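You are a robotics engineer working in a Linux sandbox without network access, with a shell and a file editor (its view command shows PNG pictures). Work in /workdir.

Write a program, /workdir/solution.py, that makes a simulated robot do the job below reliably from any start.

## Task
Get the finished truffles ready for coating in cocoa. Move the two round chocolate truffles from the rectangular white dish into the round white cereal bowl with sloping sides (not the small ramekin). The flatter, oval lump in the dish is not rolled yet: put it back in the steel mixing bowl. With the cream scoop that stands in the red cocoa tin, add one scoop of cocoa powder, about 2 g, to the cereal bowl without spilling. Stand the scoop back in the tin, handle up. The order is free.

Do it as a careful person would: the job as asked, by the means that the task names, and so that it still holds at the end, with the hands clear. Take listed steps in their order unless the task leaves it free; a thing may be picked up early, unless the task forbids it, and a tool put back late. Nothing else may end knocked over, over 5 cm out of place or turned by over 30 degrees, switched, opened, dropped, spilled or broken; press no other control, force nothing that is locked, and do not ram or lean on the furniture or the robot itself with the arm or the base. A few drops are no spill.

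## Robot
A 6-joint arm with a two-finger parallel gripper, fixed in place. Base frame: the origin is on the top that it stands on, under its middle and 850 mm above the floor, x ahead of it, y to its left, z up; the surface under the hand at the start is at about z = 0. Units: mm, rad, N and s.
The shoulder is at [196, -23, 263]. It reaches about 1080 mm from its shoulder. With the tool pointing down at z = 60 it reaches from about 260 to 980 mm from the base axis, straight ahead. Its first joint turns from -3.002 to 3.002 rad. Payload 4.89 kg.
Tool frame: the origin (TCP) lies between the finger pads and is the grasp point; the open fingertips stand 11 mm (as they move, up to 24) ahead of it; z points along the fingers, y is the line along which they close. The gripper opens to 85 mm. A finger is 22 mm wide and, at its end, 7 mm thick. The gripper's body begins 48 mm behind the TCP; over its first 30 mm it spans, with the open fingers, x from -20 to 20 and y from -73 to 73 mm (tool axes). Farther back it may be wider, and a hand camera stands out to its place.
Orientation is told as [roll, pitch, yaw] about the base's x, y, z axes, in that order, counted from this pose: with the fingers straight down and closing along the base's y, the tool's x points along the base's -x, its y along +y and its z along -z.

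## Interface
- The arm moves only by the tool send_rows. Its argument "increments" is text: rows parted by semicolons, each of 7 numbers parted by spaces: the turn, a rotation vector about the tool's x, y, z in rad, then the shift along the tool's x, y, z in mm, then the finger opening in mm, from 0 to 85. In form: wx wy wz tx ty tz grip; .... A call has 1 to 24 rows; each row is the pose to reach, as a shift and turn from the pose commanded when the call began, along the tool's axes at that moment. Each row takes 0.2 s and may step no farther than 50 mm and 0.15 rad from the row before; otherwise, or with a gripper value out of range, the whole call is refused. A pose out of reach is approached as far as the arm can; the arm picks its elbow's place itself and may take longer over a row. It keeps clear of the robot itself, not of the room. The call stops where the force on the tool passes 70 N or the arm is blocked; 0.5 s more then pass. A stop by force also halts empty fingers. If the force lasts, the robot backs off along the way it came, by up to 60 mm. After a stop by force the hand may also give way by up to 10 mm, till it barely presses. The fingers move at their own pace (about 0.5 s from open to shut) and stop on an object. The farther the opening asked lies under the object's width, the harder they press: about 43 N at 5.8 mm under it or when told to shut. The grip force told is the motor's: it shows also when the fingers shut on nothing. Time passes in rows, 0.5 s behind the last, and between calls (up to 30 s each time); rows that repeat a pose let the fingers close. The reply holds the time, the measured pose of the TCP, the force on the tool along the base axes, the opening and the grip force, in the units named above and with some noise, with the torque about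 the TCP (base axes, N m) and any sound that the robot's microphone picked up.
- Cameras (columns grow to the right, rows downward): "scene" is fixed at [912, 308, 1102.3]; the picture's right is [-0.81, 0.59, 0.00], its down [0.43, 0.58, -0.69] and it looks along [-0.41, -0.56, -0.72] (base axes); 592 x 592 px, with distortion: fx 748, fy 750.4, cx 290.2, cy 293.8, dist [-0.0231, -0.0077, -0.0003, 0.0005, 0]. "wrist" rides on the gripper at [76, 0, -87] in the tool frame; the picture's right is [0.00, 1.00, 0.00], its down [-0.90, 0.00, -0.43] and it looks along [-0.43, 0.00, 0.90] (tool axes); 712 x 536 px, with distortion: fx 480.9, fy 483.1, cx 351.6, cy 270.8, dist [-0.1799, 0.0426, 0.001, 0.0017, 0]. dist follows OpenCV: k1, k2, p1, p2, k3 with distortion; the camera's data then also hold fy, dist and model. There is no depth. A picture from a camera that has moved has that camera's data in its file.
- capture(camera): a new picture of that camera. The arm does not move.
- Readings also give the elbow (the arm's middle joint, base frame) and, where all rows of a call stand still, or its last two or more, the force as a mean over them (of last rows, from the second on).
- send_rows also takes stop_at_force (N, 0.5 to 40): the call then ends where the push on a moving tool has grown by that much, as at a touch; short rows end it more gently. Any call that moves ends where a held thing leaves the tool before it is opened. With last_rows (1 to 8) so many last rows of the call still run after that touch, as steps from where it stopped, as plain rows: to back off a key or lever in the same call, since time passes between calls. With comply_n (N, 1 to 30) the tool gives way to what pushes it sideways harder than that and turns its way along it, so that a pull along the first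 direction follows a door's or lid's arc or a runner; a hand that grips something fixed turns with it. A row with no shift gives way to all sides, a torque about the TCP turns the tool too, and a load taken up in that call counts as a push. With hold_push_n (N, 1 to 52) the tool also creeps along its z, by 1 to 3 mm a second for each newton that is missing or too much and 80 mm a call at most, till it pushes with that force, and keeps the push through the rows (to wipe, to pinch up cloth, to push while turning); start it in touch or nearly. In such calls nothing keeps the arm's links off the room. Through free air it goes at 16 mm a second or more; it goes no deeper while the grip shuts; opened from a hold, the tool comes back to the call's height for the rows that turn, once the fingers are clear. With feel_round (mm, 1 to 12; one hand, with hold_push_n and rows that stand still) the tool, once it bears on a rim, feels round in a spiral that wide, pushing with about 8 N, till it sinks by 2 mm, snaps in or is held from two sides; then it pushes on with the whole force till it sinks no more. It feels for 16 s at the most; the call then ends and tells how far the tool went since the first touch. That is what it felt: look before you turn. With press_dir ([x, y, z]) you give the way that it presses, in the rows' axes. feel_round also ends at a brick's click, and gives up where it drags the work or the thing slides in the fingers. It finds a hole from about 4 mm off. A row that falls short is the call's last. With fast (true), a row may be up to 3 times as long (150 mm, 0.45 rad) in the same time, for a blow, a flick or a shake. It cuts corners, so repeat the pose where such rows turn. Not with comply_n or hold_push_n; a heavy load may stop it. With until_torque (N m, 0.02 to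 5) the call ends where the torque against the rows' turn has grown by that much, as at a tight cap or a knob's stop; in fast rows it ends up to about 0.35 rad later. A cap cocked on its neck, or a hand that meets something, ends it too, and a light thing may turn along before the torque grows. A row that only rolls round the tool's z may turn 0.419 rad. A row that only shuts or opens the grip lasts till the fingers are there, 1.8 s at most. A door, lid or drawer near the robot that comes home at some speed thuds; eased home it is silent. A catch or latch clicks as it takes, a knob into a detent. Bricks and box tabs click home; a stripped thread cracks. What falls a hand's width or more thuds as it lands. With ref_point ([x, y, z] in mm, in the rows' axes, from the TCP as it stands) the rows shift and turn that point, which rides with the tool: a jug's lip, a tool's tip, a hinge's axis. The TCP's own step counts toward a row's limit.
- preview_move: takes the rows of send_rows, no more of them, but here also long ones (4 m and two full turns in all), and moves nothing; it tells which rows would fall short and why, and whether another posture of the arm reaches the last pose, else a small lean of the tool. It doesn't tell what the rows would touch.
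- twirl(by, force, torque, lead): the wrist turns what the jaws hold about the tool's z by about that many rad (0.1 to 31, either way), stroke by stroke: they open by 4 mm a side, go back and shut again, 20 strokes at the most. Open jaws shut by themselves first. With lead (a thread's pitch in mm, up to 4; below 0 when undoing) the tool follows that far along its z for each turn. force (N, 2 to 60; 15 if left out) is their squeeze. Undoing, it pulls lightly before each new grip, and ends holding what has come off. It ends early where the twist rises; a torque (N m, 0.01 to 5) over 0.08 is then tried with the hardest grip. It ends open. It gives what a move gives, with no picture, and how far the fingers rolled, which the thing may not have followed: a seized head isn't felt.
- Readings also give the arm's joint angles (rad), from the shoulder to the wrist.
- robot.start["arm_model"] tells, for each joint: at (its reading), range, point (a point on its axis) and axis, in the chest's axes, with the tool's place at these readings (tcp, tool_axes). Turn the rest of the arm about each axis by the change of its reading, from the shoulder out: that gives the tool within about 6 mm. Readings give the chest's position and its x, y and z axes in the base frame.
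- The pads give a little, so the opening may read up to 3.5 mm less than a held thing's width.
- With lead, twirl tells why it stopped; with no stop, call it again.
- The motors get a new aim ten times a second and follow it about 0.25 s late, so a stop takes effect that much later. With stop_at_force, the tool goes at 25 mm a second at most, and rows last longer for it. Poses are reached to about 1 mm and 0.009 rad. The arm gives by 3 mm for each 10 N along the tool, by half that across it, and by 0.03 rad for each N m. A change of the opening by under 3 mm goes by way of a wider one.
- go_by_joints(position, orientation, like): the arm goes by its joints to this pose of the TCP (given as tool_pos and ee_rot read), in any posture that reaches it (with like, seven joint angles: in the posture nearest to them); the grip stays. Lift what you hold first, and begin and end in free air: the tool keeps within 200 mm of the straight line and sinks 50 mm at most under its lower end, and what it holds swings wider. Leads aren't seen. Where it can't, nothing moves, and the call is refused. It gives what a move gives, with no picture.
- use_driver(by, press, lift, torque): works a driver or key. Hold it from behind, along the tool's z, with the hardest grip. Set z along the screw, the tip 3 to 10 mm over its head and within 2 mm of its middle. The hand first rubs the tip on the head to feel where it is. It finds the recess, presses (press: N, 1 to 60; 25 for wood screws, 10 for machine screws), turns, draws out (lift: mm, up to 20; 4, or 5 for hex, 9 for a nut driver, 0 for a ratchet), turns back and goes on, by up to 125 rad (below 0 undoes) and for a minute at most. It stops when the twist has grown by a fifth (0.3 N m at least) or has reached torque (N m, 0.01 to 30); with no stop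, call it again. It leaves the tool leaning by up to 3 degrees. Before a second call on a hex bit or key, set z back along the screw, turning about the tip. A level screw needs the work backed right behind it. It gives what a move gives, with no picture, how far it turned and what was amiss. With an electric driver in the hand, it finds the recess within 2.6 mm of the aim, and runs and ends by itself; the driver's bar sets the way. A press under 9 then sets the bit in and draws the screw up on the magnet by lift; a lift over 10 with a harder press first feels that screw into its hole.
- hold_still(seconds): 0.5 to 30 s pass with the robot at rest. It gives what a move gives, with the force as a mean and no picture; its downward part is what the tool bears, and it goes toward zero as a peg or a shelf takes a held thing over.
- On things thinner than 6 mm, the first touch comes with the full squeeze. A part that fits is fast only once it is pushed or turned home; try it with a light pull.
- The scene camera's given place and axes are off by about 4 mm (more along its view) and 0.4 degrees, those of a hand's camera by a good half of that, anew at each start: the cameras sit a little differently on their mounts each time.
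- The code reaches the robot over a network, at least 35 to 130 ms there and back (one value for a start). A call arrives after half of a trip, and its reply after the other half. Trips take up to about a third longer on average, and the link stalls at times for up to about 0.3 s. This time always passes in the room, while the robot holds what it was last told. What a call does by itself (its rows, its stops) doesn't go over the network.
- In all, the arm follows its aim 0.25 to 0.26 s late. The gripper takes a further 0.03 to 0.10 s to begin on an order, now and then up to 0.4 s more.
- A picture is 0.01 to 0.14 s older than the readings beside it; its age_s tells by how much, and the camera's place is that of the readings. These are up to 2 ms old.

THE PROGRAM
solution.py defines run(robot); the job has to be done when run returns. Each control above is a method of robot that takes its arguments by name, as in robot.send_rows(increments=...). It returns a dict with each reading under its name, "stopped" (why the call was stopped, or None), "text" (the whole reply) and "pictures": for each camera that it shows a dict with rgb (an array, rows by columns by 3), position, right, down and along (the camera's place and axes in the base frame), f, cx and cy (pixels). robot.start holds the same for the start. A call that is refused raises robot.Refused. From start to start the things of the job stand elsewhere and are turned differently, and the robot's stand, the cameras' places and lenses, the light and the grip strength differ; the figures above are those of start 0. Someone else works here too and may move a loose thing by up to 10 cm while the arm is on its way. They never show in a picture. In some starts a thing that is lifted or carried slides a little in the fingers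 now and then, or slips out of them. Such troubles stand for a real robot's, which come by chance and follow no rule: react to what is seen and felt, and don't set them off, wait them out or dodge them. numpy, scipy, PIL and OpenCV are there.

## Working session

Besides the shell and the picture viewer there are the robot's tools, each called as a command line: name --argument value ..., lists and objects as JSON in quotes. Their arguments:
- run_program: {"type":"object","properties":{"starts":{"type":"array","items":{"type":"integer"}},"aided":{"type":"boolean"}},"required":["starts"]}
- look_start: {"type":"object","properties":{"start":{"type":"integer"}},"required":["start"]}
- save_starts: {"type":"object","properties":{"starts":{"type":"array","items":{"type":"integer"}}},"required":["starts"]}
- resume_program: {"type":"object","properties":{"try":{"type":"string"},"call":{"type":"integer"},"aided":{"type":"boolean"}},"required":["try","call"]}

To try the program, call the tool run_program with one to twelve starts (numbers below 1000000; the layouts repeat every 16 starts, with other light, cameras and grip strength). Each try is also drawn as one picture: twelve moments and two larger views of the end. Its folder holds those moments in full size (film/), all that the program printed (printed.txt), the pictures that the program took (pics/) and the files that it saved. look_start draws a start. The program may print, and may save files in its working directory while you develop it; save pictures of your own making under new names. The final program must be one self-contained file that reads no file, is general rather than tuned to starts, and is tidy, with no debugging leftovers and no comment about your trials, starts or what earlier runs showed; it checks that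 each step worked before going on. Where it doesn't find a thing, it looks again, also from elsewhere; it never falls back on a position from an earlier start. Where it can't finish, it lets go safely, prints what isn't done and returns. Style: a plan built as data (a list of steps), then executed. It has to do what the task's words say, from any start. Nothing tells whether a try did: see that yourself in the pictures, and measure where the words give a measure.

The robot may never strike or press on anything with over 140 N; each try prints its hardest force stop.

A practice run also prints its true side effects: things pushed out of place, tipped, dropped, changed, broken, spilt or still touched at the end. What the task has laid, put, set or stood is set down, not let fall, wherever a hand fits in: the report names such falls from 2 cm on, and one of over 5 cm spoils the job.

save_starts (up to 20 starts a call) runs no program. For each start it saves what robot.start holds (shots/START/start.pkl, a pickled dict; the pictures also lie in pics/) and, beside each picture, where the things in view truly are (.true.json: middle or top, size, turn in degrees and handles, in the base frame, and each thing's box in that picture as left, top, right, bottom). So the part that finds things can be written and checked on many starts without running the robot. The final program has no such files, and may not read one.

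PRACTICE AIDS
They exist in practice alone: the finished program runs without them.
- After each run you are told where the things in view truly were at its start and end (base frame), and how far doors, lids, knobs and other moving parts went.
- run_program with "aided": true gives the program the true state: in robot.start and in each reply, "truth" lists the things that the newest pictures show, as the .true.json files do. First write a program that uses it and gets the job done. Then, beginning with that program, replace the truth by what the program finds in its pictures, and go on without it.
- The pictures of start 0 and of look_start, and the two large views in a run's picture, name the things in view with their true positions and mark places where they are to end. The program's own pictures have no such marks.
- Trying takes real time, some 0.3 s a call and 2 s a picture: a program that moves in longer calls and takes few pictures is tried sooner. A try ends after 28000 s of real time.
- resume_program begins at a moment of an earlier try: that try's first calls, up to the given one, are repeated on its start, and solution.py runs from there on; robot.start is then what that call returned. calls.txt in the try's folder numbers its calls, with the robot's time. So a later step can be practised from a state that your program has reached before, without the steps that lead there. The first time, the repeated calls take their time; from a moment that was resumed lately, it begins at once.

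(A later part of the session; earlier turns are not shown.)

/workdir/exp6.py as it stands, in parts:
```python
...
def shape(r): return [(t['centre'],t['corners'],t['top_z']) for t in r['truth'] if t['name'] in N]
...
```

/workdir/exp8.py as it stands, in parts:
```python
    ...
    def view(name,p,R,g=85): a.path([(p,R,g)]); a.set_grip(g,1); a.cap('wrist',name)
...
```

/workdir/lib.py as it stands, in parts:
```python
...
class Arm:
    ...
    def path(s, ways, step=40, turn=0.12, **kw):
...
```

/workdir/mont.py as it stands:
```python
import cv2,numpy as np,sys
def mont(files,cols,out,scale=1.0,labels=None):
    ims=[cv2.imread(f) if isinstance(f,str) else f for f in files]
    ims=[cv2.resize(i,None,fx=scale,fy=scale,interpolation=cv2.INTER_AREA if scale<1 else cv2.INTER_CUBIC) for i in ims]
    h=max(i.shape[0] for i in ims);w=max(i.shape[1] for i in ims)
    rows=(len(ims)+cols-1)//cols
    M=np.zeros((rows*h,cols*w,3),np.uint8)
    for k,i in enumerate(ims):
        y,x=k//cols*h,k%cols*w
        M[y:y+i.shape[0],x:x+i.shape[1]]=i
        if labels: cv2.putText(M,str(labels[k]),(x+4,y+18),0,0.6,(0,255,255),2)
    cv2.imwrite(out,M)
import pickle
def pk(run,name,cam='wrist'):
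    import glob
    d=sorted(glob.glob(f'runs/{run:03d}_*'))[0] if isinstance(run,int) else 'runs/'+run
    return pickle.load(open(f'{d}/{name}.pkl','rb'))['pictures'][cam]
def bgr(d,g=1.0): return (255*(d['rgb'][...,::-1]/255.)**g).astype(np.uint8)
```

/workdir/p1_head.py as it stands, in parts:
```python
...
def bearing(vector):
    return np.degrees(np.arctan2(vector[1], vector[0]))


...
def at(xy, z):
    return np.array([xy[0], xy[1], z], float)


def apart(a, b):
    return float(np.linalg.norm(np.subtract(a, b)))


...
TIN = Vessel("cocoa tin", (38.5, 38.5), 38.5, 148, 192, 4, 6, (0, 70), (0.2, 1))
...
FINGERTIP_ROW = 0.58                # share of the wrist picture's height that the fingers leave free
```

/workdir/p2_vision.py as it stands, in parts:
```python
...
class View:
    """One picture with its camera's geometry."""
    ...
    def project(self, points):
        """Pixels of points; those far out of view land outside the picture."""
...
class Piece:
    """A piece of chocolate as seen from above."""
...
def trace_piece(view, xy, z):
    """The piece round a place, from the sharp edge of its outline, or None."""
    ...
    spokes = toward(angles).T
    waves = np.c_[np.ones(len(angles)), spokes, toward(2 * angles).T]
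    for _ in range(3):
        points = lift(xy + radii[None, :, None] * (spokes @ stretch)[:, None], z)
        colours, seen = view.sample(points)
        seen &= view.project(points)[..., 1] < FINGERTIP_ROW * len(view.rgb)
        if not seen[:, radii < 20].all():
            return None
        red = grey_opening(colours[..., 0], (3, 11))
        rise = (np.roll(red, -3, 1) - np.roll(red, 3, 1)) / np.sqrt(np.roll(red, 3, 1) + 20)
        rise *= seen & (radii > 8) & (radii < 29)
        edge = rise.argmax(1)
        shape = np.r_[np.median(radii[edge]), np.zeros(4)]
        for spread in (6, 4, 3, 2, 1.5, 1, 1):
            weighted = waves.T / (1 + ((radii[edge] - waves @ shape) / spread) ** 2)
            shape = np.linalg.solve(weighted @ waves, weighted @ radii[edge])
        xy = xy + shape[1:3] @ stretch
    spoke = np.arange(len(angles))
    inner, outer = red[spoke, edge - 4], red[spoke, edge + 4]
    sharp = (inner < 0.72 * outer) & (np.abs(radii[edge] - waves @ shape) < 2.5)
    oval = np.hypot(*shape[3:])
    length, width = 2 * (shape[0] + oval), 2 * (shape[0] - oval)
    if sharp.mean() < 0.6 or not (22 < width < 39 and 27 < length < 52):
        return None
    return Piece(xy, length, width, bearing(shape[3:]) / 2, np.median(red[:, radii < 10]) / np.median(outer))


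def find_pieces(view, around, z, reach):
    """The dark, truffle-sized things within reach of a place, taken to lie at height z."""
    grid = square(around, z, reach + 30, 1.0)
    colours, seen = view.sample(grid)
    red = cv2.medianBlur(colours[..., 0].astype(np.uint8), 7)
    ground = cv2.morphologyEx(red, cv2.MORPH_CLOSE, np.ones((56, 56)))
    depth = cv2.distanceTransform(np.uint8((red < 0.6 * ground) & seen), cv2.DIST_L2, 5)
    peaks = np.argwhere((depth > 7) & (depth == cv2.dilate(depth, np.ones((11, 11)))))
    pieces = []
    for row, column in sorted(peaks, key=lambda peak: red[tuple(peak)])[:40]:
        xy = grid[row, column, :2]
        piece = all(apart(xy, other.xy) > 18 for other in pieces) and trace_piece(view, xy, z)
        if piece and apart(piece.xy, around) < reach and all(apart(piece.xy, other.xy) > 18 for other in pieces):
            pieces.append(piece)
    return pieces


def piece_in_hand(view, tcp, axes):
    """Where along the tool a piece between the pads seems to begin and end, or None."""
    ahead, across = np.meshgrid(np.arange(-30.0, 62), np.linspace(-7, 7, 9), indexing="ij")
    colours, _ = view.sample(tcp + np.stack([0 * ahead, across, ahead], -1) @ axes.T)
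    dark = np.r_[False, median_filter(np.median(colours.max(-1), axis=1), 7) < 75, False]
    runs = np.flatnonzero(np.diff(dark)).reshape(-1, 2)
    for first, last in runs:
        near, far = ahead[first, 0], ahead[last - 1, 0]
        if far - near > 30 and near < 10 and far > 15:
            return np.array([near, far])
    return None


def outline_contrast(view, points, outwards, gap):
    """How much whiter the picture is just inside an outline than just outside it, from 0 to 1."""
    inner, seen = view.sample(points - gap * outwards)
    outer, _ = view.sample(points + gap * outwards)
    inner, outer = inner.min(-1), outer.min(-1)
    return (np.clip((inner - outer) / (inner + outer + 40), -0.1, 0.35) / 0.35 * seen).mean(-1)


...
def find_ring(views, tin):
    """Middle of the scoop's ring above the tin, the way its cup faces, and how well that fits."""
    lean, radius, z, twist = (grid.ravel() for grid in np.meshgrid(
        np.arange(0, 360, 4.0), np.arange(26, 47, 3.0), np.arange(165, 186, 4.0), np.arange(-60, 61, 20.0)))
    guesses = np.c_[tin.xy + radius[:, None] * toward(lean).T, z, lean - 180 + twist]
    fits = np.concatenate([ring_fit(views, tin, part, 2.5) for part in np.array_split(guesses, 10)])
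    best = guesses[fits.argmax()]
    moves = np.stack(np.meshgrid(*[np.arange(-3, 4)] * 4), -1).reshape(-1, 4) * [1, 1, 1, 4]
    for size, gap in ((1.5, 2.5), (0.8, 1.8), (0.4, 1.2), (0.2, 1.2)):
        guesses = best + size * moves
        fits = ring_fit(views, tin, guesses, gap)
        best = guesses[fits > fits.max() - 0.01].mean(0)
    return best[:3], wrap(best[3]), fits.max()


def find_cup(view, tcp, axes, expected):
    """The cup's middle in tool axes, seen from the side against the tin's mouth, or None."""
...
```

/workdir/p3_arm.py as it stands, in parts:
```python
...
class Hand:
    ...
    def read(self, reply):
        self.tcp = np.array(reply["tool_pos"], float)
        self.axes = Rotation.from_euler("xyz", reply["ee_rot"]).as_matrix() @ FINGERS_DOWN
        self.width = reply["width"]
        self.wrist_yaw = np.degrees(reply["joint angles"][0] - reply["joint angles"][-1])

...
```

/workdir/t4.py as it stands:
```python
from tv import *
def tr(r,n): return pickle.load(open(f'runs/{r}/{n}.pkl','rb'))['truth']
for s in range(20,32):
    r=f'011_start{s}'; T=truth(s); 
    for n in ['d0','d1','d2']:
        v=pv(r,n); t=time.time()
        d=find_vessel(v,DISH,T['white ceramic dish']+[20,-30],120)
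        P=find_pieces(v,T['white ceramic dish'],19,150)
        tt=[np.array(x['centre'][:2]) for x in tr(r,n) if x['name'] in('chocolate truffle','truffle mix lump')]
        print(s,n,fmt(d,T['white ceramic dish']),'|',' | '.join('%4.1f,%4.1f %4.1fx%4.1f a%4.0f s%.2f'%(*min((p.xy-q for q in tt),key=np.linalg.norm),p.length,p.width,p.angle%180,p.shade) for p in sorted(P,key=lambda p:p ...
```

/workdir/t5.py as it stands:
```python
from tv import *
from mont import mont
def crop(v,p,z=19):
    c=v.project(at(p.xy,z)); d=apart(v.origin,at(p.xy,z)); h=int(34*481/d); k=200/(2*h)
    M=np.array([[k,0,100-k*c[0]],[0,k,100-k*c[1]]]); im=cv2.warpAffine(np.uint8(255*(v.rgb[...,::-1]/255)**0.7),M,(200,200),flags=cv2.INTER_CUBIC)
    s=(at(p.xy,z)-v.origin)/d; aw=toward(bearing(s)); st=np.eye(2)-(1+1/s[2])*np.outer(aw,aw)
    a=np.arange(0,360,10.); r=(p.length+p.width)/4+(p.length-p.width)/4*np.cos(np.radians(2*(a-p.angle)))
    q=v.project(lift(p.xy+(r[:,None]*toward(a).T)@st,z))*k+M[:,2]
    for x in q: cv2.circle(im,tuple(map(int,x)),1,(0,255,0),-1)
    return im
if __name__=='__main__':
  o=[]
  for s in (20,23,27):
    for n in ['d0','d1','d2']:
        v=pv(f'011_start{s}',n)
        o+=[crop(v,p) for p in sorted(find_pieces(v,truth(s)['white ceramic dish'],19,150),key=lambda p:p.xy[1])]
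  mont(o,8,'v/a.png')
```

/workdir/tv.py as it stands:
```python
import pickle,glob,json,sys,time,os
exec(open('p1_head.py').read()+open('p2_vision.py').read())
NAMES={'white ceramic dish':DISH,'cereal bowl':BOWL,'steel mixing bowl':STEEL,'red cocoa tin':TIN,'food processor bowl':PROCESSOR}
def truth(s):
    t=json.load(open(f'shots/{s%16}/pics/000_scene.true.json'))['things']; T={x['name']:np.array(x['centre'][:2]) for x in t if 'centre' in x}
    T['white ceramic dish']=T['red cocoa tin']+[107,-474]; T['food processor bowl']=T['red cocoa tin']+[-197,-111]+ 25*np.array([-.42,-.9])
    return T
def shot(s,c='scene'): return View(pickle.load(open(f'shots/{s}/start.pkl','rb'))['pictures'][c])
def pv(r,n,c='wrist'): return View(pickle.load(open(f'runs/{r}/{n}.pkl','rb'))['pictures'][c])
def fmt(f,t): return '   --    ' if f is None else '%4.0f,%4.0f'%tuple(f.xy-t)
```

```bash
cd /workdir && cut -c1-170 runs/013_start0/log.txt
```

```text
== find the vessels
    find_vessel dish [ 635.5 -623.7] s1.007
    find_vessel cereal bowl [ 634.1 -379.4] s1.005
    find_vessel mixing bowl [ 246.8 -568.8] s0.986
    find_vessel cocoa tin [ 527.6 -149.3] s0.992
    find_vessel food processor bowl [ 348.2 -278.5] s0.982
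== align the wrist camera
1 10.9 [636.5, -390.0, 197.4] [  0.1  -0.1 -76.1] w 85.0 0.1 F [0.1, 0.2, 0.0] rows 16  
2 capture wrist
    find_vessel cereal bowl [ 636.2 -376.6] s0.991
3 15.4 [640.3, -372.8, 218.2] [ 0.2  0.  49.6] w 85.0 0.0 F [-0.4, 0.4, 0.7] rows 19  
4 capture wrist
    find_vessel cereal bowl [ 634.  -381.9] s0.992
5 20.8 [633.2, -379.8, 218.4] [ 1.000e-01  0.000e+00 -1.089e+02] w 85.0 0.0 F [0.1, 0.3, -0.1] rows 24  
6 22.4 [633.2, -379.8, 218.2] [   0.     0.  -130.9] w 85.0 0.0 F [-0.2, 0.1, -0.2] rows 5  
7 capture wrist
    find_vessel cereal bowl [ 639.2 -377.8] s0.991
camera error [-2.7 -0.6 -2.1]
== put the lump back in the mixing bowl
8 24.6 [637.5, -598.9, 302.8] [ -0.1   0.2 -89.1] w 85.0 0.0 F [0.2, -0.1, 0.2] rows 8  
9 capture wrist
    find_vessel dish [ 637.7 -623.8] s0.999
    find_pieces ([ 689.3 -538.1] 34.3x32.8 a56 s0.46) ([ 632.9 -634.5] 43.4x29.3 a-70 s0.34) ([ 683.7 -588.1] 32.5x31.6 a49 s0.36)
10 27.1 [632.7, -635.2, 136.6] [  0.2  -0.2 -70.1] w 45.4 0.1 F [-0.3, -0.3, -0.1] rows 6  
11 capture wrist
    find_pieces ([ 632.6 -635.6] 44.0x29.9 a-71 s0.34)
12 28.4 [632.2, -635.3, 103.0] [ -0.1   0.1 -70.1] w 45.4 0.1 F [0.5, 0.3, 0.2] rows 3  
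13 32.5 [631.4, -636.0, 27.4] [ -0.1   0.1 -70.1] w 45.4 0.1 F [0.3, 0.6, 0.0] rows 18 4 
14 capture wrist
    piece_in_hand [-15.  59.]
15 34.0 [631.3, -636.3, 28.9] [  0.1  -0.3 -70.1] w 25.6 1.5 F [-0.5, -0.5, 2.4] rows 3  
16 36.1 [632.5, -635.5, 112.3] [ -0.1   0.  -70.1] w 25.2 0.2 F [0.0, 0.4, -1.1] rows 8  
17 capture wrist
    piece_in_hand [-12.  61.]
18 40.5 [252.9, -553.9, 333.8] [   0.2   -0.2 -111.3] w 25.2 1.2 F [-0.2, 0.1, -1.2] rows 19  
19 capture wrist
    find_vessel mixing bowl [ 247.4 -579.3] s0.964
    piece_in_hand [-10.  61.]
20 42.8 [246.8, -578.4, 159.4] [ 1.000e-01  1.000e-01 -1.112e+02] w 25.2 0.9 F [0.3, 0.4, 0.0] rows 8  
21 capture wrist
    piece_in_hand [-11.  61.]
22 48.2 [246.7, -579.8, 53.7] [ 1.000e-01  1.000e-01 -1.112e+02] w 25.2 0.9 F [-0.5, 0.6, 1.8] rows 24 2.5 stopped in row 24: the force on the tool changed by as much as 
23 49.6 [246.7, -579.8, 53.6] [ 1.000e-01  1.000e-01 -1.112e+02] w 35.2 0.0 F [0.1, 0.5, 0.3] rows 3  
24 51.3 [246.8, -579.7, 92.8] [ 1.000e-01  1.000e-01 -1.112e+02] w 35.2 0.0 F [0.1, 0.1, -0.1] rows 6  
25 52.6 [247.5, -579.6, 167.0] [ 1.000e-01  1.000e-01 -1.112e+02] w 35.2 0.1 F [0.6, 0.2, -0.7] rows 4  
26 54.0 [247.5, -579.6, 167.0] [ 1.000e-01  1.000e-01 -1.112e+02] w 50.5 0.1 F [0.7, -0.1, -0.1] rows 3  
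== move the first truffle to the cereal bowl
27 57.0 [636.4, -390.0, 199.3] [ -0.1   0.3 -75.9] w 50.5 0.1 F [-0.5, 0.3, -0.1] rows 12  
28 capture wrist
    find_vessel cereal bowl [ 636.4 -379.7] s1.000
    find_pieces 
29 59.3 [639.1, -597.1, 303.9] [  0.2   0.  -89.2] w 50.5 0.0 F [0.6, 0.6, -0.3] rows 8  
30 capture wrist
    find_vessel dish [ 637.7 -623.8] s0.999
    find_pieces ([ 689.3 -538. ] 34.7x32.6 a56 s0.47) ([ 683.9 -587.9] 32.5x31.0 a74 s0.35)
31 61.6 [685.2, -589.3, 132.1] [  0.   -0.3 -90.3] w 47.2 0.0 F [-0.3, -0.2, -0.3] rows 6  
32 capture wrist
    find_pieces ([ 683.6 -589.1] 32.3x31.1 a84 s0.33)
33 62.9 [683.1, -590.1, 103.9] [ -0.1   0.3 -89.8] w 47.2 0.0 F [-0.1, -0.4, -0.3] rows 3  
34 66.8 [683.9, -589.3, 33.5] [  0.   -0.3 -89.7] w 47.2 0.2 F [0.3, 1.2, 0.0] rows 17 4 
35 capture wrist
    piece_in_hand [-8. 58.]
36 68.2 [683.9, -589.3, 33.6] [  0.   -0.3 -90.2] w 26.7 1.8 F [0.1, -0.6, 0.0] rows 3  
37 70.4 [683.5, -588.8, 117.6] [  0.   -0.3 -90.2] w 26.3 0.8 F [-0.1, -0.1, -0.1] rows 8  
38 capture wrist
    piece_in_hand [-8. 47.]
39 73.0 [639.6, -389.4, 198.3] [ -0.1   0.2 -75.9] w 26.3 1.2 F [0.1, 0.2, -0.1] rows 10  
40 capture wrist
    find_vessel cereal bowl [ 636.4 -379.7] s0.999
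    find_pieces 
41 74.9 [638.6, -398.7, 124.2] [  0.3  -0.2 -79.6] w 26.3 0.5 F [-0.4, -0.4, -0.1] rows 5  
42 capture wrist
    find_vessel cereal bowl [ 636.6 -379.9] s1.000
    piece_in_hand [-8. 47.]
43 79.5 [639.2, -396.4, 39.0] [  0.1   0.  -80. ] w 26.3 0.6 F [-0.4, 0.1, 0.2] rows 20 2.5 
44 80.9 [639.1, -396.4, 39.5] [  0.1   0.  -80. ] w 36.2 0.0 F [0.1, 0.6, -0.7] rows 3  
45 82.8 [638.8, -395.5, 78.8] [  0.1   0.  -80. ] w 36.2 0.1 F [-0.5, -0.5, 0.6] rows 7  
46 84.2 [638.8, -396.7, 155.1] [  0.1   0.  -80. ] w 36.2 0.1 F [0.1, -0.2, 0.4] rows 4  
47 85.5 [638.8, -396.7, 155.0] [  0.1   0.  -80. ] w 50.6 0.0 F [0.4, -0.1, 0.0] rows 3  
48 86.7 [640.5, -388.5, 196.4] [  0.    0.1 -76. ] w 50.6 0.0 F [-0.9, 0.2, -0.1] rows 3  
49 capture wrist
    find_vessel cereal bowl [ 636.4 -379.6] s1.001
    find_pieces ([ 638.2 -396.2] 32.1x29.7 a-86 s0.35)
== move the second truffle to the cereal bowl
50 88.2 [638.6, -391.0, 197.1] [  0.    0.1 -76. ] w 50.6 0.0 F [0.4, 0.3, 0.1] rows 3  
51 capture wrist
    find_vessel cereal bowl [ 636.7 -379.8] s1.000
    find_pieces ([ 638.9 -396.2] 32.5x28.9 a-79 s0.34)
52 90.6 [637.3, -596.9, 305.8] [ -0.2   0.  -89.3] w 50.6 0.1 F [0.0, 0.2, -0.3] rows 8  
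53 capture wrist
    find_vessel dish [ 637.9 -624. ] s1.000
    find_pieces ([ 689.6 -538. ] 34.5x32.8 a62 s0.46)
54 93.2 [690.1, -542.5, 132.9] [  0.1  -0.1 -89.8] w 48.7 0.0 F [0.2, 0.4, -0.1] rows 7  
55 capture wrist
    find_pieces ([ 689.1 -539.2] 33.6x32.2 a81 s0.35)
56 94.4 [689.8, -537.8, 104.1] [  0.1  -0.2 -90.3] w 48.7 0.0 F [-0.6, -0.7, 0.3] rows 3  
57 98.4 [688.9, -538.3, 32.3] [ -0.2   0.1 -90. ] w 48.7 0.1 F [-0.1, -0.5, -0.7] rows 17 4 
58 capture wrist
    piece_in_hand [-10.  57.]
59 99.9 [688.9, -538.3, 32.3] [ -0.2   0.1 -90. ] w 27.9 0.9 F [0.1, 0.6, -1.2] rows 3  
60 102.1 [688.0, -537.2, 117.0] [ -0.2   0.1 -90. ] w 27.9 0.9 F [0.2, -0.2, -0.7] rows 8  
61 capture wrist
    piece_in_hand [-10.  49.]
62 104.3 [639.6, -392.5, 196.3] [  0.   -0.1 -75.7] w 27.9 0.4 F [-0.3, -0.6, -0.5] rows 8  
63 capture wrist
    find_vessel cereal bowl [ 636.3 -379.5] s0.999
    find_pieces ([ 638.5 -396. ] 32.2x29.2 a-80 s0.34)
64 106.2 [634.4, -359.9, 126.4] [ -0.2   0.1 -82.4] w 27.9 0.9 F [-0.2, -0.1, 0.3] rows 5  
65 capture wrist
    find_vessel cereal bowl [ 636.8 -379.7] s1.000
    piece_in_hand [-11.  61.]
66 110.8 [633.8, -362.6, 36.5] [  0.1  -0.2 -82.4] w 27.9 0.6 F [0.2, -0.4, 0.4] rows 20 2.5 
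67 112.2 [633.8, -362.6, 36.4] [  0.1  -0.2 -82.4] w 36.8 0.0 F [0.4, -0.2, 0.4] rows 3  
68 114.2 [633.2, -362.9, 77.6] [  0.1  -0.2 -82.4] w 36.8 0.0 F [0.0, 0.4, -0.1] rows 7  
69 115.5 [634.0, -363.3, 153.6] [  0.1  -0.2 -82.4] w 36.8 0.0 F [-0.1, -0.9, 0.6] rows 4  
70 116.9 [634.0, -363.3, 153.6] [  0.1  -0.2 -82.4] w 50.0 0.0 F [-1.3, 0.4, 0.6] rows 3  
71 118.2 [638.0, -390.3, 195.8] [  0.2   0.4 -76.1] w 50.0 0.0 F [0.2, 0.4, -0.1] rows 4  
72 capture wrist
    find_vessel cereal bowl [ 636.5 -379.8] s1.001
    find_pieces ([ 638.1 -396.6] 32.3x29.8 a-86 s0.38) ([ 634.8 -362.7] 36.2x29.6 a-84 s0.54)
== see that the dish is empty
73 120.7 [637.0, -598.1, 305.7] [ -0.1  -0.2 -89.2] w 50.0 0.1 F [0.5, -0.5, 0.5] rows 8  
74 capture wrist
    find_vessel dish [ 637.7 -623.8] s0.999
    find_pieces 
== add a scoop of cocoa to the cereal bowl
75 124.4 [537.2, -160.7, 267.0] [ -0.1  -0.1 -61. ] w 50.0 0.0 F [0.4, 0.4, -0.2] rows 13  
76 capture wrist
    find_vessel cocoa tin [ 530.5 -150.1] s0.996
    find_ring [ 521.11 -119.73  187.21] -29.98 0.59
77 128.0 [507.4, -79.7, 250.7] [  0.1   0.  -72.7] w 50.0 0.0 F [0.6, 0.4, -0.1] rows 5  
78 capture wrist
    find_vessel cocoa tin [ 530.7 -150.4] s0.976
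    find_ring [ 493.84 -151.83  168.82] -4.43 0.36
79 135.5 [458.8, -169.9, 249.9] [ 0.1  0.2 17.3] w 50.0 0.0 F [0.8, 0.2, -1.1] rows 14  
80 capture wrist
    find_vessel cocoa tin [ 530.7 -150.8] s0.979
    find_ring [ 493.5  -150.84  168.92] 0.52 0.68
81 143.4 [471.4, -152.0, 253.2] [ 14.9   0.3 -89.4] w 39.8 0.0 F [0.2, -0.3, 0.6] rows 17  
82 capture wrist
    find_vessel cocoa tin [ 530.5 -150.5] s0.992
83 147.7 [490.9, -152.3, 180.9] [ 14.9  -0.4 -89.4] w 39.8 0.0 F [0.2, 0.4, 0.1] rows 18 3 
84 149.2 [490.9, -152.3, 180.8] [ 14.9  -0.4 -89.9] w 8.1 42.9 F [0.6, -0.1, 0.1] rows 3  
85 154.0 [491.7, -150.3, 328.7] [ 14.9  -0.4 -89.9] w 8.1 43.1 F [0.0, 0.1, -0.3] rows 21  
86 155.3 [479.9, -141.5, 335.9] [ 14.9  -0.4 -89.9] w 8.1 42.8 F [-0.2, 0.0, -1.9] rows 4  
87 capture wrist
    find_vessel cocoa tin [ 530.2 -150.2] s0.988
    find_cup [  2.7    1.11 161.99]
    heap_on_cup 168.25
88 157.7 [451.7, -150.2, 340.0] [ 30.1  -1.4 -90. ] w 8.1 43.5 F [0.6, -0.1, 0.3] rows 8  
89 161.8 [590.2, -447.3, 337.3] [ 30.5  -0.9 -36.5] w 8.1 43.0 F [-0.7, 0.4, 0.1] rows 18  
90 capture wrist
    find_vessel cereal bowl [ 636.3 -379.4] s1.004
91 164.3 [586.5, -445.0, 249.5] [ 29.6  -0.7 -35.9] w 8.1 43.0 F [0.2, 0.6, -0.4] rows 9  
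92 capture wrist
    find_vessel cereal bowl [ 635.9 -379.5] s1.003
93 166.9 [588.2, -446.9, 211.3] [ 30.1  -0.7 -36.4] w 8.1 43.6 F [0.1, -0.1, -0.1] rows 10 2 
94 171.3 [703.2, -286.6, 188.7] [-45.   -0.8 -35. ] w 8.1 42.9 F [0.2, 0.2, -0.3] rows 19  
96 capture wrist
    heap_on_cup 4.0
97 177.6 [588.3, -447.6, 337.7] [ 30.1  -0.8 -36.2] w 8.1 42.6 F [-0.2, -0.3, -0.2] rows 23  
== stand the scoop back in the tin
98 181.9 [447.9, -149.6, 341.0] [ 30.1  -0.9 -90.2] w 8.1 43.1 F [0.2, 0.9, -0.4] rows 19  
99 capture wrist
    find_vessel cocoa tin [ 530.3 -150.2] s0.979
100 184.0 [479.6, -141.5, 335.0] [ 15.1  -0.9 -90. ] w 8.1 43.2 F [0.4, 0.5, -0.2] rows 7  
101 capture wrist
    find_vessel cocoa tin [ 530.5 -149.9] s0.987
    find_cup [  3.     1.36 161.99]
    heap_on_cup 0.0
102 185.3 [488.9, -149.8, 332.4] [ 13.9  -1.2 -89.9] w 8.1 42.2 F [0.6, -0.9, -0.6] rows 3  
103 190.7 [494.9, -151.3, 228.3] [ 14.   -1.2 -90. ] w 8.1 42.3 F [1.3, 0.9, 0.2] rows 24 3 
104 193.5 [494.7, -149.7, 180.6] [ 14.3  -0.8 -90. ] w 8.1 43.0 F [-0.1, 0.3, 0.4] rows 12 3 stopped in row 11: the force on the tool changed by as much as was asked; the
105 194.8 [494.7, -149.7, 180.5] [ 14.3  -0.8 -90. ] w 30.0 0.1 F [0.0, -0.2, 0.3] rows 3  
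106 197.0 [475.8, -149.3, 252.5] [ 14.3  -0.8 -90. ] w 30.0 0.0 F [-0.4, 0.8, -1.1] rows 8  
107 198.5 [475.8, -149.3, 252.5] [ 14.3  -0.8 -90. ] w 84.6 0.0 F [-0.3, -0.5, 0.1] rows 3  
108 200.5 [536.7, -162.8, 269.7] [  0.1   0.  -60.7] w 84.6 0.0 F [0.9, 0.0, -0.1] rows 7  
109 capture wrist
    find_vessel cocoa tin [ 530.6 -150.3] s0.998
    find_ring [ 521.94 -120.48  180.11] -30.82 0.59
110 204.1 [510.0, -77.0, 250.1] [ -0.3   0.2 -73.9] w 84.6 0.1 F [-0.6, 0.3, 0.0] rows 5  
111 capture wrist
    find_vessel cocoa tin [ 530.9 -150.1] s0.976
    find_ring [ 493.24 -147.17  171.18] -4.67 0.45
== see the cocoa in the cereal bowl
112 211.2 [639.9, -387.7, 197.5] [  0.3  -0.1 -75.6] w 84.6 0.0 F [0.0, -0.3, 0.7] rows 11  
113 capture wrist
    find_vessel cereal bowl [ 636.7 -379.5] s1.000
    cocoa_in_bowl 176.25
== take the hand clear
114 213.9 [410.6, -248.3, 360.3] [ -0.2   0.  -75.8] w 84.6 0.2 F [-0.5, 0.0, -0.1] rows 10  
```

View /workdir/runs/013_start0/film.png

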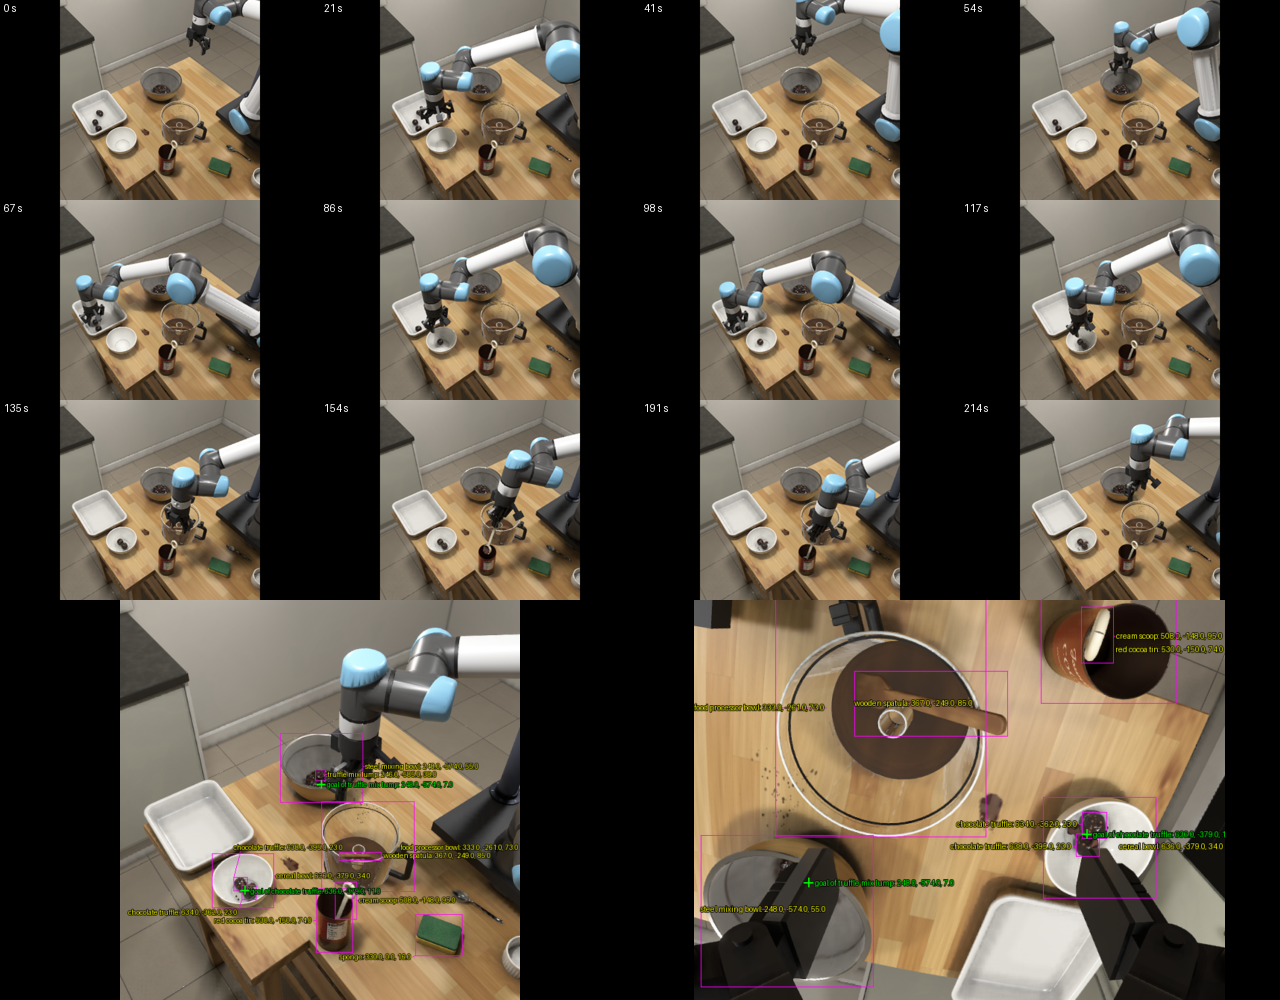

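```bash
cd /workdir && cat >> tv.py <<'EOF'
def pic(r,n,shift=(0,0,0)):
    f=glob.glob(f'runs/{r}/pics/{n:03d}_*.png')[0]; d=json.load(open(f[:-4]+'.json')); d['rgb']=cv2.imread(f)[...,::-1]
    return View(d,shift)
CAM=np.array([[0,1,0],[-0.903,0,-0.43],[-0.43,0,0.903]])
def tool(v):
    R=v.axes.T@CAM; return v.origin-R@[76,0,-87],R
def im(v): return np.ascontiguousarray(v.rgb[...,::-1].astype(np.uint8))
EOF
ls runs/013_start26/pics | tr '\n' ' ' | sed 's/_wrist.json//g; s/[0-9]*_wrist.png//g'; grep -n -B2 -A1 find_pieces runs/013_start26/log.txt | grep -A2 -B1 "cereal" | cut -c1-150 | grep -v '^--' | sed 's/^[0-9]*[-:]//' | head -70; grep -B12 -A10 "stopped" runs/013_start23/log.txt | sed -n 22,50p | cut -c1-170
```

```text
000_scene.json 000_scene.png 000  003  005  009  011  014  018  021  024  026  036  039  041  045  048  051  053  062  068  070  072  078  081  083  089  091  094  099  102  104  106  110  113  115  118  126  132  134  136  142  144  146  152  154  156  162  164  166  171  174  176  179  181  187  191  193  197  201  203  212  214  217  29 capture wrist
    find_vessel cereal bowl [ 615.5 -354.1] s1.002
    find_pieces 
30 59.6 [635.6, -592.4, 302.3] [  0.1  -0.1 -89.3] w 49.6 0.0 F [0.0, 0.3, 0.0] rows 8  
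41 capture wrist
    find_vessel cereal bowl [ 615.3 -354.2] s1.001
    find_pieces 
42 75.5 [622.3, -369.1, 125.9] [ -0.1   0.  -69.8] w 26.1 1.2 F [-0.1, 0.3, -0.1] rows 5  
50 capture wrist
    find_vessel cereal bowl [ 616.9 -354.6] s1.001
    find_pieces 
51 89.0 [616.9, -364.7, 198.0] [  0.   -0.1 -74.7] w 49.8 0.1 F [-0.5, 0.1, 0.4] rows 3  
55 capture wrist
    find_vessel cereal bowl [ 616.9 -354.6] s1.001
    find_pieces 
56 94.8 [638.3, -597.9, 304.0] [  0.2  -0.3 -89.3] w 49.8 0.1 F [-0.1, -0.1, -1.4] rows 8  
64 capture wrist
    find_vessel cereal bowl [ 616.8 -354.5] s1.001
    find_pieces 
65 104.9 [637.3, -597.7, 304.0] [ -0.2   0.  -89.5] w 49.8 0.1 F [0.6, 0.3, -0.8] rows 8  
73 capture wrist
    find_vessel cereal bowl [ 617.  -354.6] s1.002
    find_pieces 
74 115.0 [639.2, -596.5, 303.0] [  0.    0.2 -89.4] w 49.8 0.0 F [0.1, 0.2, 0.4] rows 8  
82 capture wrist
    find_vessel cereal bowl [ 616.8 -354.6] s1.001
    find_pieces ([ 623.5 -370.7] 33.1x27.8 a-66 s0.31)
== move the second truffle to the cereal bowl
84 capture wrist
    find_vessel cereal bowl [ 616.8 -354.7] s1.000
    find_pieces 
85 126.4 [636.7, -597.1, 303.1] [ -0.1   0.1 -89.2] w 49.8 0.0 F [0.1, -0.7, -0.3] rows 8  
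96 capture wrist
    find_vessel cereal bowl [ 616.7 -354.6] s1.001
    find_pieces ([ 623.3 -370.7] 33.0x27.5 a-63 s0.31)
97 142.0 [609.5, -337.1, 125.5] [ -0.1   0.3 -67.9] w 27.7 1.0 F [0.0, 0.4, 0.0] rows 5  
105 capture wrist
    find_vessel cereal bowl [ 617.  -354.7] s1.001
    find_pieces ([ 623.5 -371.4] 31.5x28.5 a-53 s0.34)
106 155.2 [616.6, -362.3, 196.6] [  0.   -0.2 -74.7] w 50.4 0.1 F [0.1, -0.3, 0.0] rows 3  
110 capture wrist
    find_vessel cereal bowl [ 617.  -354.5] s1.001
    find_pieces ([ 623.2 -371.1] 31.6x27.7 a-53 s0.34)
111 161.0 [635.8, -599.2, 303.7] [  0.2  -0.4 -89.2] w 50.4 0.1 F [0.1, -1.0, 0.4] rows 8  
119 capture wrist
    find_vessel cereal bowl [ 616.9 -354.5] s1.000
    find_pieces ([ 623.2 -371.2] 31.5x28.0 a-52 s0.34)
120 171.2 [636.5, -597.1, 306.1] [ -0.4   0.  -89.1] w 50.4 0.0 F [0.1, 0.2, 0.3] rows 8  
128 capture wrist
    find_vessel cereal bowl [ 616.8 -354.5] s1.000
    find_pieces ([ 623.2 -371.4] 31.3x28.0 a-46 s0.32)
129 181.4 [638.4, -596.3, 303.7] [ -0.1   0.1 -89.4] w 50.4 0.1 F [0.1, 0.5, 0.2] rows 8  
137 capture wrist
    find_vessel cereal bowl [ 617.  -354.6] s1.001
    find_pieces ([ 623.5 -371.3] 31.7x28.1 a-52 s0.32)
138 191.8 [635.5, -596.9, 304.1] [ -0.2   0.2 -89.3] w 50.4 0.0 F [-0.8, -0.6, 0.0] rows 8  
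    find_pieces 
== add a scoop of cocoa to the cereal bowl
    find_pieces 
30 62.9 [635.9, -549.7, 304.2] [ -0.1   0.1 -86.9] w 50.4 0.1 F [0.6, 0.9, 0.2] rows 8  
--
37 72.8 [684.4, -539.5, 31.1] [ -0.2   0.4 -90. ] w 26.5 1.0 F [0.1, 0.0, -0.5] rows 3  
38 75.0 [686.0, -539.7, 116.5] [ -0.1   0.3 -90. ] w 26.5 0.6 F [0.0, 0.1, -0.1] rows 8  
39 capture wrist
    piece_in_hand [-10.  42.]
40 78.0 [592.4, -326.3, 195.6] [ -0.1   0.  -73.2] w 26.5 0.5 F [0.3, -0.1, -0.3] rows 11  
41 capture wrist
    find_vessel cereal bowl [ 590.  -316.6] s1.003
    find_pieces 
42 80.0 [595.6, -332.5, 125.7] [  0.1   0.  -70. ] w 26.5 1.1 F [-0.1, 0.9, -0.1] rows 5  
43 capture wrist
    find_vessel cereal bowl [ 590.3 -316.4] s1.003
    piece_in_hand [-19.  43.]
44 83.3 [595.3, -333.9, 74.6] [  0.1   0.  -70. ] w 27.0 1.2 F [0.5, 0.6, -0.8] rows 20 2.5 stopped in row 12: the force on the tool changed by as much as was asked; the 
45 84.5 [595.3, -334.0, 74.8] [  0.1   0.  -70. ] w 27.0 1.3 F [-0.7, -0.4, -0.8] rows 3  
46 86.6 [594.6, -333.4, 130.3] [  0.1   0.  -70. ] w 26.3 0.7 F [-0.6, 0.0, 0.3] rows 7  
47 capture wrist
    piece_in_hand [-21.  34.]
48 88.4 [592.6, -327.0, 195.9] [ -0.2  -0.1 -73.2] w 26.3 0.7 F [0.3, 0.7, 0.6] rows 5  
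49 capture wrist
    find_vessel cereal bowl [ 654.1 -313.6] s1.000
50 90.3 [660.5, -324.1, 199.1] [  0.   -0.1 -70.5] w 26.3 0.1 F [0.2, -0.7, -0.4] rows 5  
51 capture wrist
    find_vessel cereal bowl [ 653.9 -314.1] s1.002
--
108 199.3 [610.0, -386.6, 340.7] [ 29.8   0.3 -30.6] w 8.4 34.8 F [0.2, -0.1, -0.1] rows 23  
== stand the scoop back in the tin
```

```bash
cd /workdir && cat >> tv.py <<'EOF'
def caps(r):
    """log call number -> View (with camera error applied after alignment)"""
    L=open(f'runs/{r}/log.txt').read().split('\n'); files=[f for f in sorted(glob.glob(f'runs/{r}/pics/*.png')) if not os.path.basename(f).startswith('000')]
    out={}; err=np.zeros(3); k=0
    for i,l in enumerate(L):
        if l.startswith('camera error'): err=np.array(l.split('[')[1].strip(' ]').split(),float)
        if ' capture ' in l:
            f=files[k]; k+=1; d=json.load(open(f[:-4]+'.json')); d['rgb']=cv2.imread(f)[...,::-1]
            v=View(d)
            if 'wrist' in l: v.tcp,v.R=tool(v); v.origin=v.origin+v.R@err
            j=i+1; v.res=[]
            while j<len(L) and L[j].startswith('    '): v.res.append(L[j].strip()); j+=1
            out[int(l.split()[0])]=v
    return out
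EOF
python3 - <<'EOF'
from tv import *
from mont import mont
C=caps('013_start26'); D=caps('013_start0'); E=caps('013_start23')
o=[im(C[n])[40:300,220:480] for n in (50,105)]+[im(D[n])[40:300,220:480] for n in (72,113)]+[im(list(C.values())[-1])[40:300,220:480],im(list(E.values())[-1])[40:300,220:480]]
o+=[cv2.resize(im(D[n])[0:400,150:550],(260,260)) for n in (76,78,80,87,96,101)]
mont(o,6,'v/a.png',1.0)
EOF
```

```text
(no output)
```

View /workdir/v/a.png

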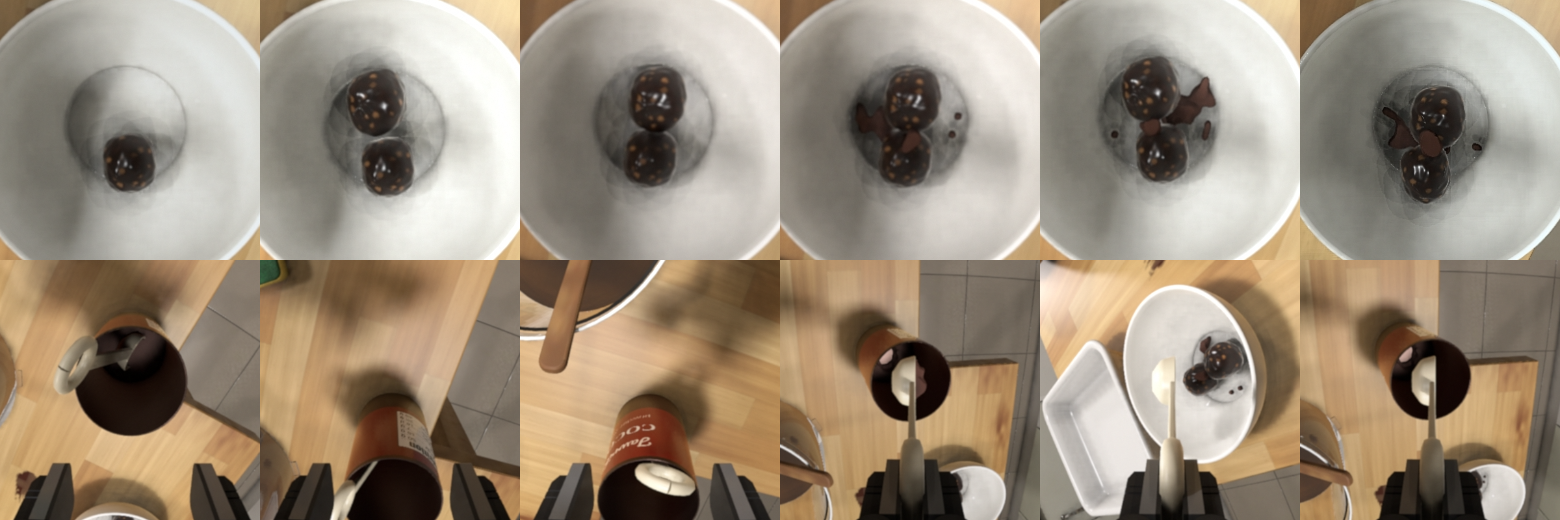

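```bash
cd /workdir && python3 - <<'EOF'
s=open('p2_vision.py').read()
s=s.replace('''        red = grey_opening(colours[..., 0], (3, 11))
        rise = (np.roll(red, -3, 1) - np.roll(red, 3, 1)) / np.sqrt(np.roll(red, 3, 1) + 20)
''','''        blue = grey_opening(colours[..., 2], (3, 11)) + 12
        rise = np.log(np.roll(blue, -3, 1) / np.roll(blue, 3, 1))
''')
s=s.replace('''    inner, outer = red[spoke, edge - 4], red[spoke, edge + 4]
    sharp = (inner < 0.72 * outer) & (np.abs(radii[edge] - waves @ shape) < 2.5)
''','''    sharp = (rise[spoke, edge] > 0.22) & (np.abs(radii[edge] - waves @ shape) < 2.5)
''')
s=s.replace('''    return Piece(xy, length, width, bearing(shape[3:]) / 2, np.median(red[:, radii < 10]) / np.median(outer))''',
'''    shade = np.median(colours[:, radii < 10, 0]) / np.median(colours[:, -1, 0])
    return Piece(xy, length, width, bearing(shape[3:]) / 2, shade)''')
a=s.index("    red = cv2.medianBlur(colours[..., 0]"); b=s.index("        xy = grid[row, column, :2]\n        piece")
s=s[:a]+'''    blue = cv2.medianBlur(colours[..., 2].astype(np.uint8), 7)
    ground = cv2.morphologyEx(blue, cv2.MORPH_CLOSE, np.ones((56, 56)))
    shade = cv2.GaussianBlur(np.log((blue + 12.0) / (ground + 12.0)), (0, 0), 6)
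    spots = np.argwhere(seen & (shade < -0.4) & (shade == cv2.erode(shade, np.ones((15, 15)))))
    pieces = []
    for row, column in sorted(spots, key=lambda spot: shade[tuple(spot)])[:30]:
'''+s[b:]
s=s.replace('''    inner, outer = inner.min(-1), outer.min(-1)
    return (np.clip((inner - outer) / (inner + outer + 40), -0.1, 0.35) / 0.35 * seen).mean(-1)''','''    inner, outer = (np.maximum(colours[..., 2] - 0.4 * colours[..., 0], 0) for colours in (inner, outer))
    return (np.clip((inner - outer) / (inner + outer + 25), -0.1, 0.4) / 0.4 * seen).mean(-1)''')
s=s.replace('''    best = guesses[fits.argmax()]
''','''    best = guesses[(fits - 0.008 * (z - z.min()) - 0.002 * np.abs(twist)).argmax()]
''')
s=s.replace("np.arange(165, 186, 4.0)","np.arange(168, 187, 4.5)").replace("np.arange(26, 47, 3.0)","np.arange(28, 44, 3.0)")
open('p2_vision.py','w').write(s)
EOF
python3 t4.py | cut -c1-150 | head -12; cat > t8.py <<'EOF'
from tv import *
import re
def num(s): return np.array(re.findall(r'-?\d+\.?\d*',s),float)
for r in sys.argv[1:]:
    C=caps(r); out=[]
    prev=None
    for n,v in C.items():
        R=' '.join(v.res)
        if 'find_pieces' in R and 'cereal' in R:
            xy=num(v.res[0])[:2]; P=find_pieces(v,xy,23,60); out.append(f'{n}:{R.count("(")}->'+','.join('%.0fx%.0f'%(p.length,p.width) for p in P))
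        if 'find_ring' in R:
            tin=replace(TIN,xy=num(v.res[0])[:2]); t=time.time()
            top=v.tcp[2]>260
            if top: prev=v
            g=find_ring([v] if top else [prev,v],tin); print('  ring',n,top,(g[0]-at(tin.xy,0)).round(1),round(g[1]),round(g[2],2),round(time.time()-t,1))
        if 'find_cup' in R: print('  cup',find_cup(v,v.tcp,v.R,np.array([0,2,162.])).round(1),v.res[1])
    print(r,' '.join(out))
EOF
python3 t8.py 013_start0 013_start23 013_start26
```

```text
20 d0   -1,  -1 | -1.5, 0.5 43.7x29.1 a 109 s0.25 | -0.4, 0.1 35.4x30.5 a  71 s0.38 | -0.9,-1.3 38.6x31.7 a  64 s0.45 0.4
20 d1   -2,   1 | -2.5, 1.6 44.1x29.3 a 110 s0.26 | -0.9, 0.4 32.6x31.2 a  73 s0.30 0.4
20 d2   -1,  -3 | -1.2, 0.4 34.1x30.3 a  81 s0.29 | -0.1, 0.4 34.7x31.7 a  76 s0.34 0.5
21 d0    2,  -1 |  1.3, 0.1 43.8x29.5 a 109 s0.26 |  2.9,-0.5 35.6x31.1 a  72 s0.40 |  2.3,-1.5 38.7x31.9 a  65 s0.45 0.5
21 d1   -2,   3 | -2.7, 3.6 44.4x29.2 a 110 s0.27 | -0.8, 2.1 32.9x31.6 a  65 s0.31 0.4
21 d2   -3,  -8 | -1.3,-0.6 32.7x31.6 a  83 s0.27 | -0.1, 1.3 35.4x31.8 a  86 s0.32 0.4
22 d0   -1,  -0 | -1.9, 1.0 43.4x29.4 a 108 s0.26 | -0.4, 0.8 35.5x30.7 a  71 s0.41 | -0.7,-0.4 38.4x31.7 a  65 s0.47 0.5
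22 d1   -0,   1 | -1.0, 2.3 44.0x29.3 a 109 s0.28 |  0.7, 1.4 32.6x31.0 a  76 s0.31 0.4
22 d2   -0,  -7 | -0.4,-0.1 32.0x31.5 a  77 s0.29 |  0.8, 1.4 34.8x32.3 a  75 s0.34 0.5
23 d0    1,  -1 |  0.1, 0.7 43.0x29.0 a 108 s0.26 | -0.3,-0.5 34.5x29.9 a  73 s0.44 | -0.9,-3.1 37.4x31.0 a  64 s0.46 0.5
23 d1    1,  -1 |  0.5, 0.4 43.4x28.9 a 110 s0.26 |  0.7,-1.6 31.9x30.3 a  76 s0.29 0.4
23 d2    3,   0 |  1.6, 0.9 32.6x29.1 a  86 s0.31 |  2.0,-1.4 33.0x30.7 a  78 s0.34 0.5
  ring 76 True [-37.   -0.3 169.9] 1 0.56 1.4
  ring 78 False [-37.3  -0.3 170.5] -5 0.5 2.6
  ring 80 False [-37.2  -0.  169.1] 0 0.78 3.9
  cup [  3.2   1.1 162. ] find_cup [  2.7    1.11 161.99]
  cup [  3.2   1.1 162. ] find_cup [  3.     1.36 161.99]
  ring 109 True [-37.1   2.3 169. ] 1 0.62 1.9
  ring 111 False [-37.8   2.8 170.4] -3 0.67 2.7
013_start0 28:0-> 40:0-> 49:1->33x27 51:1->32x28 63:1->32x27 72:2->34x27
  ring 87 True [-12.9  29.1 170.9] -26 0.5 1.7
  ring 89 False [-37.7   0.9 170.9] -1 0.43 2.9
  ring 91 False [-37.3  -0.6 168. ] 0 0.65 2.9
  cup [ -0.2   1.6 162. ] find_cup [ -0.5    2.63 162.01]
  cup [  0.5   1.2 162. ] find_cup [  0.     2.45 162.02]
  ring 120 True [-11.6  29.  163.5] -22 0.57 1.5
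  ring 122 False [-37.8   0.9 171.2] -1 0.55 2.8
  ring 124 False [-37.2  -1.1 167.6] 0 0.68 3.0
013_start23 29:0-> 41:0-> 51:0-> 60:1->34x27 62:1->34x27 74:1->34x27 83:2->36x26
  ring 148 True [-37.1  -1.1 167.7] -1 0.64 1.4
  ring 150 False [-37.2  -1.3 167.5] -1 0.67 3.2
  ring 152 False [-37.5  -0.6 168.9] -1 0.78 2.6
  cup [  1.    1.1 162. ] find_cup [  1.9    1.65 162.01]
  cup [1.00e-01 8.00e-01 1.62e+02] find_cup [  1.09   1.32 162.03]
  ring 181 True [-23.7  17.4 180.8] -57 0.44 1.5
  ring 183 False [-39.8   0.5 171.7] -1 0.67 3.1
013_start26 29:0-> 41:0-> 50:0->33x28 55:0->33x28 64:0->33x28 73:0->33x28 82:1->33x27 84:0->33x27 96:1->33x27 105:1->31x28,35x28 110:1->32x28,35x28 119:1->31x28,35x28 128:1->31x28,35x28 137:1->31x28,35x28
```

```bash
cd /workdir && python3 - <<'EOF'
s=open('p2_vision.py').read()
a=s.index("    shade = cv2.GaussianBlur(np.log"); b=s.index("def piece_in_hand")
s=s[:a]+'''    shade = cv2.GaussianBlur(np.log((blue + 12.0) / (ground + 12.0)), (0, 0), 5)
    clear = seen & (view.project(grid)[..., 1] < FINGERTIP_ROW * len(view.rgb))
    spots = 6 * np.argwhere((clear & (shade < -0.4))[::6, ::6])
    pieces = []
    for row, column in sorted(spots, key=lambda spot: shade[tuple(spot)])[:150]:
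        xy = grid[row, column, :2]
        piece = all(apart(xy, other.xy) > 18 for other in pieces) and trace_piece(view, xy, z)
        if piece and all(apart(piece.xy, other.xy) > 22 for other in pieces):
            pieces.append(piece)
    return [piece for piece in pieces if apart(piece.xy, around) < reach]


'''+s[b:]
open('p2_vision.py','w').write(s)
EOF
cat > t9.py <<'EOF'
from tv import *
from t5 import crop
from mont import mont
import re
def num(s): return np.array(re.findall(r'-?\d+\.?\d*',s),float)
o=[];lab=[]
for r in sys.argv[1:]:
    out=[];t=time.time()
    for n,v in caps(r).items():
        R=' '.join(v.res)
        if 'find_pieces' in R and 'find_vessel' in R:
            b='cereal' in R
            xy=num(v.res[0])[:2]; P=find_pieces(v,xy,23 if b else 20,60 if b else 150); out.append(f'{n}{"b" if b else "d"}:{R.count("(")}->'+','.join('%.0fx%.0f'%(p.length,p.width) for p in P))
            if b and len(P)>1 and len(o)<16: o+=[crop(v,p,23) for p in P]
    print(r,' '.join(out),round(time.time()-t,1))
mont(o,8,'v/a.png')
EOF
python3 t9.py 013_start0 013_start23 013_start26; python3 t4.py | cut -c1-150 | awk '{print $1,$2,gsub(/x/,"x")}' | tr '\n' ';'
```

```text
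013_start0 9d:3->32x31,43x29,34x32 28b:0-> 30d:2->32x30,34x32 40b:0-> 49b:1->32x27 51b:1->32x28 53d:1->34x32 63b:1->32x28 72b:2->34x27,36x29 74d:0-> 6.2
013_start23 9d:3->33x32,44x30,35x33 29b:0-> 31d:2->33x31,35x33 41b:0-> 51b:0-> 60b:1->34x27 62b:1->34x27 64d:1->34x33 74b:1->34x27 83b:2->36x26,51x22 85d:0-> 8.7
013_start26 9d:3->32x31,34x32,43x29 29b:0-> 31d:2->32x31,34x32 41b:0-> 50b:0->33x28 55b:0->33x28 57d:1->34x33 64b:0->33x28 66d:1->34x32 73b:0->33x28 75d:1->34x33 82b:1->33x28 84b:0->33x28 86d:1->34x32 96b:1->33x27 105b:1->31x28,35x27 110b:1->31x28,35x28 112d:0-> 119b:1->31x28,35x29 121d:0-> 128b:1->30x28,35x28 130d:0-> 137b:1->31x28,35x28 139d:0-> 146d:0-> 11.6
20 d0 3;20 d1 2;20 d2 2;21 d0 3;21 d1 2;21 d2 2;22 d0 3;22 d1 3;22 d2 2;23 d0 3;23 d1 3;23 d2 2;24 d0 3;24 d1 2;24 d2 2;25 d0 3;25 d1 3;25 d2 2;26 d0 3;26 d1 2;26 d2 2;27 d0 3;27 d1 2;27 d2 2;28 d0 3;28 d1 2;28 d2 2;29 d0 3;29 d1 3;29 d2 2;30 d0 3;30 d1 2;30 d2 2;31 d0 3;31 d1 2;31 d2 2;
```

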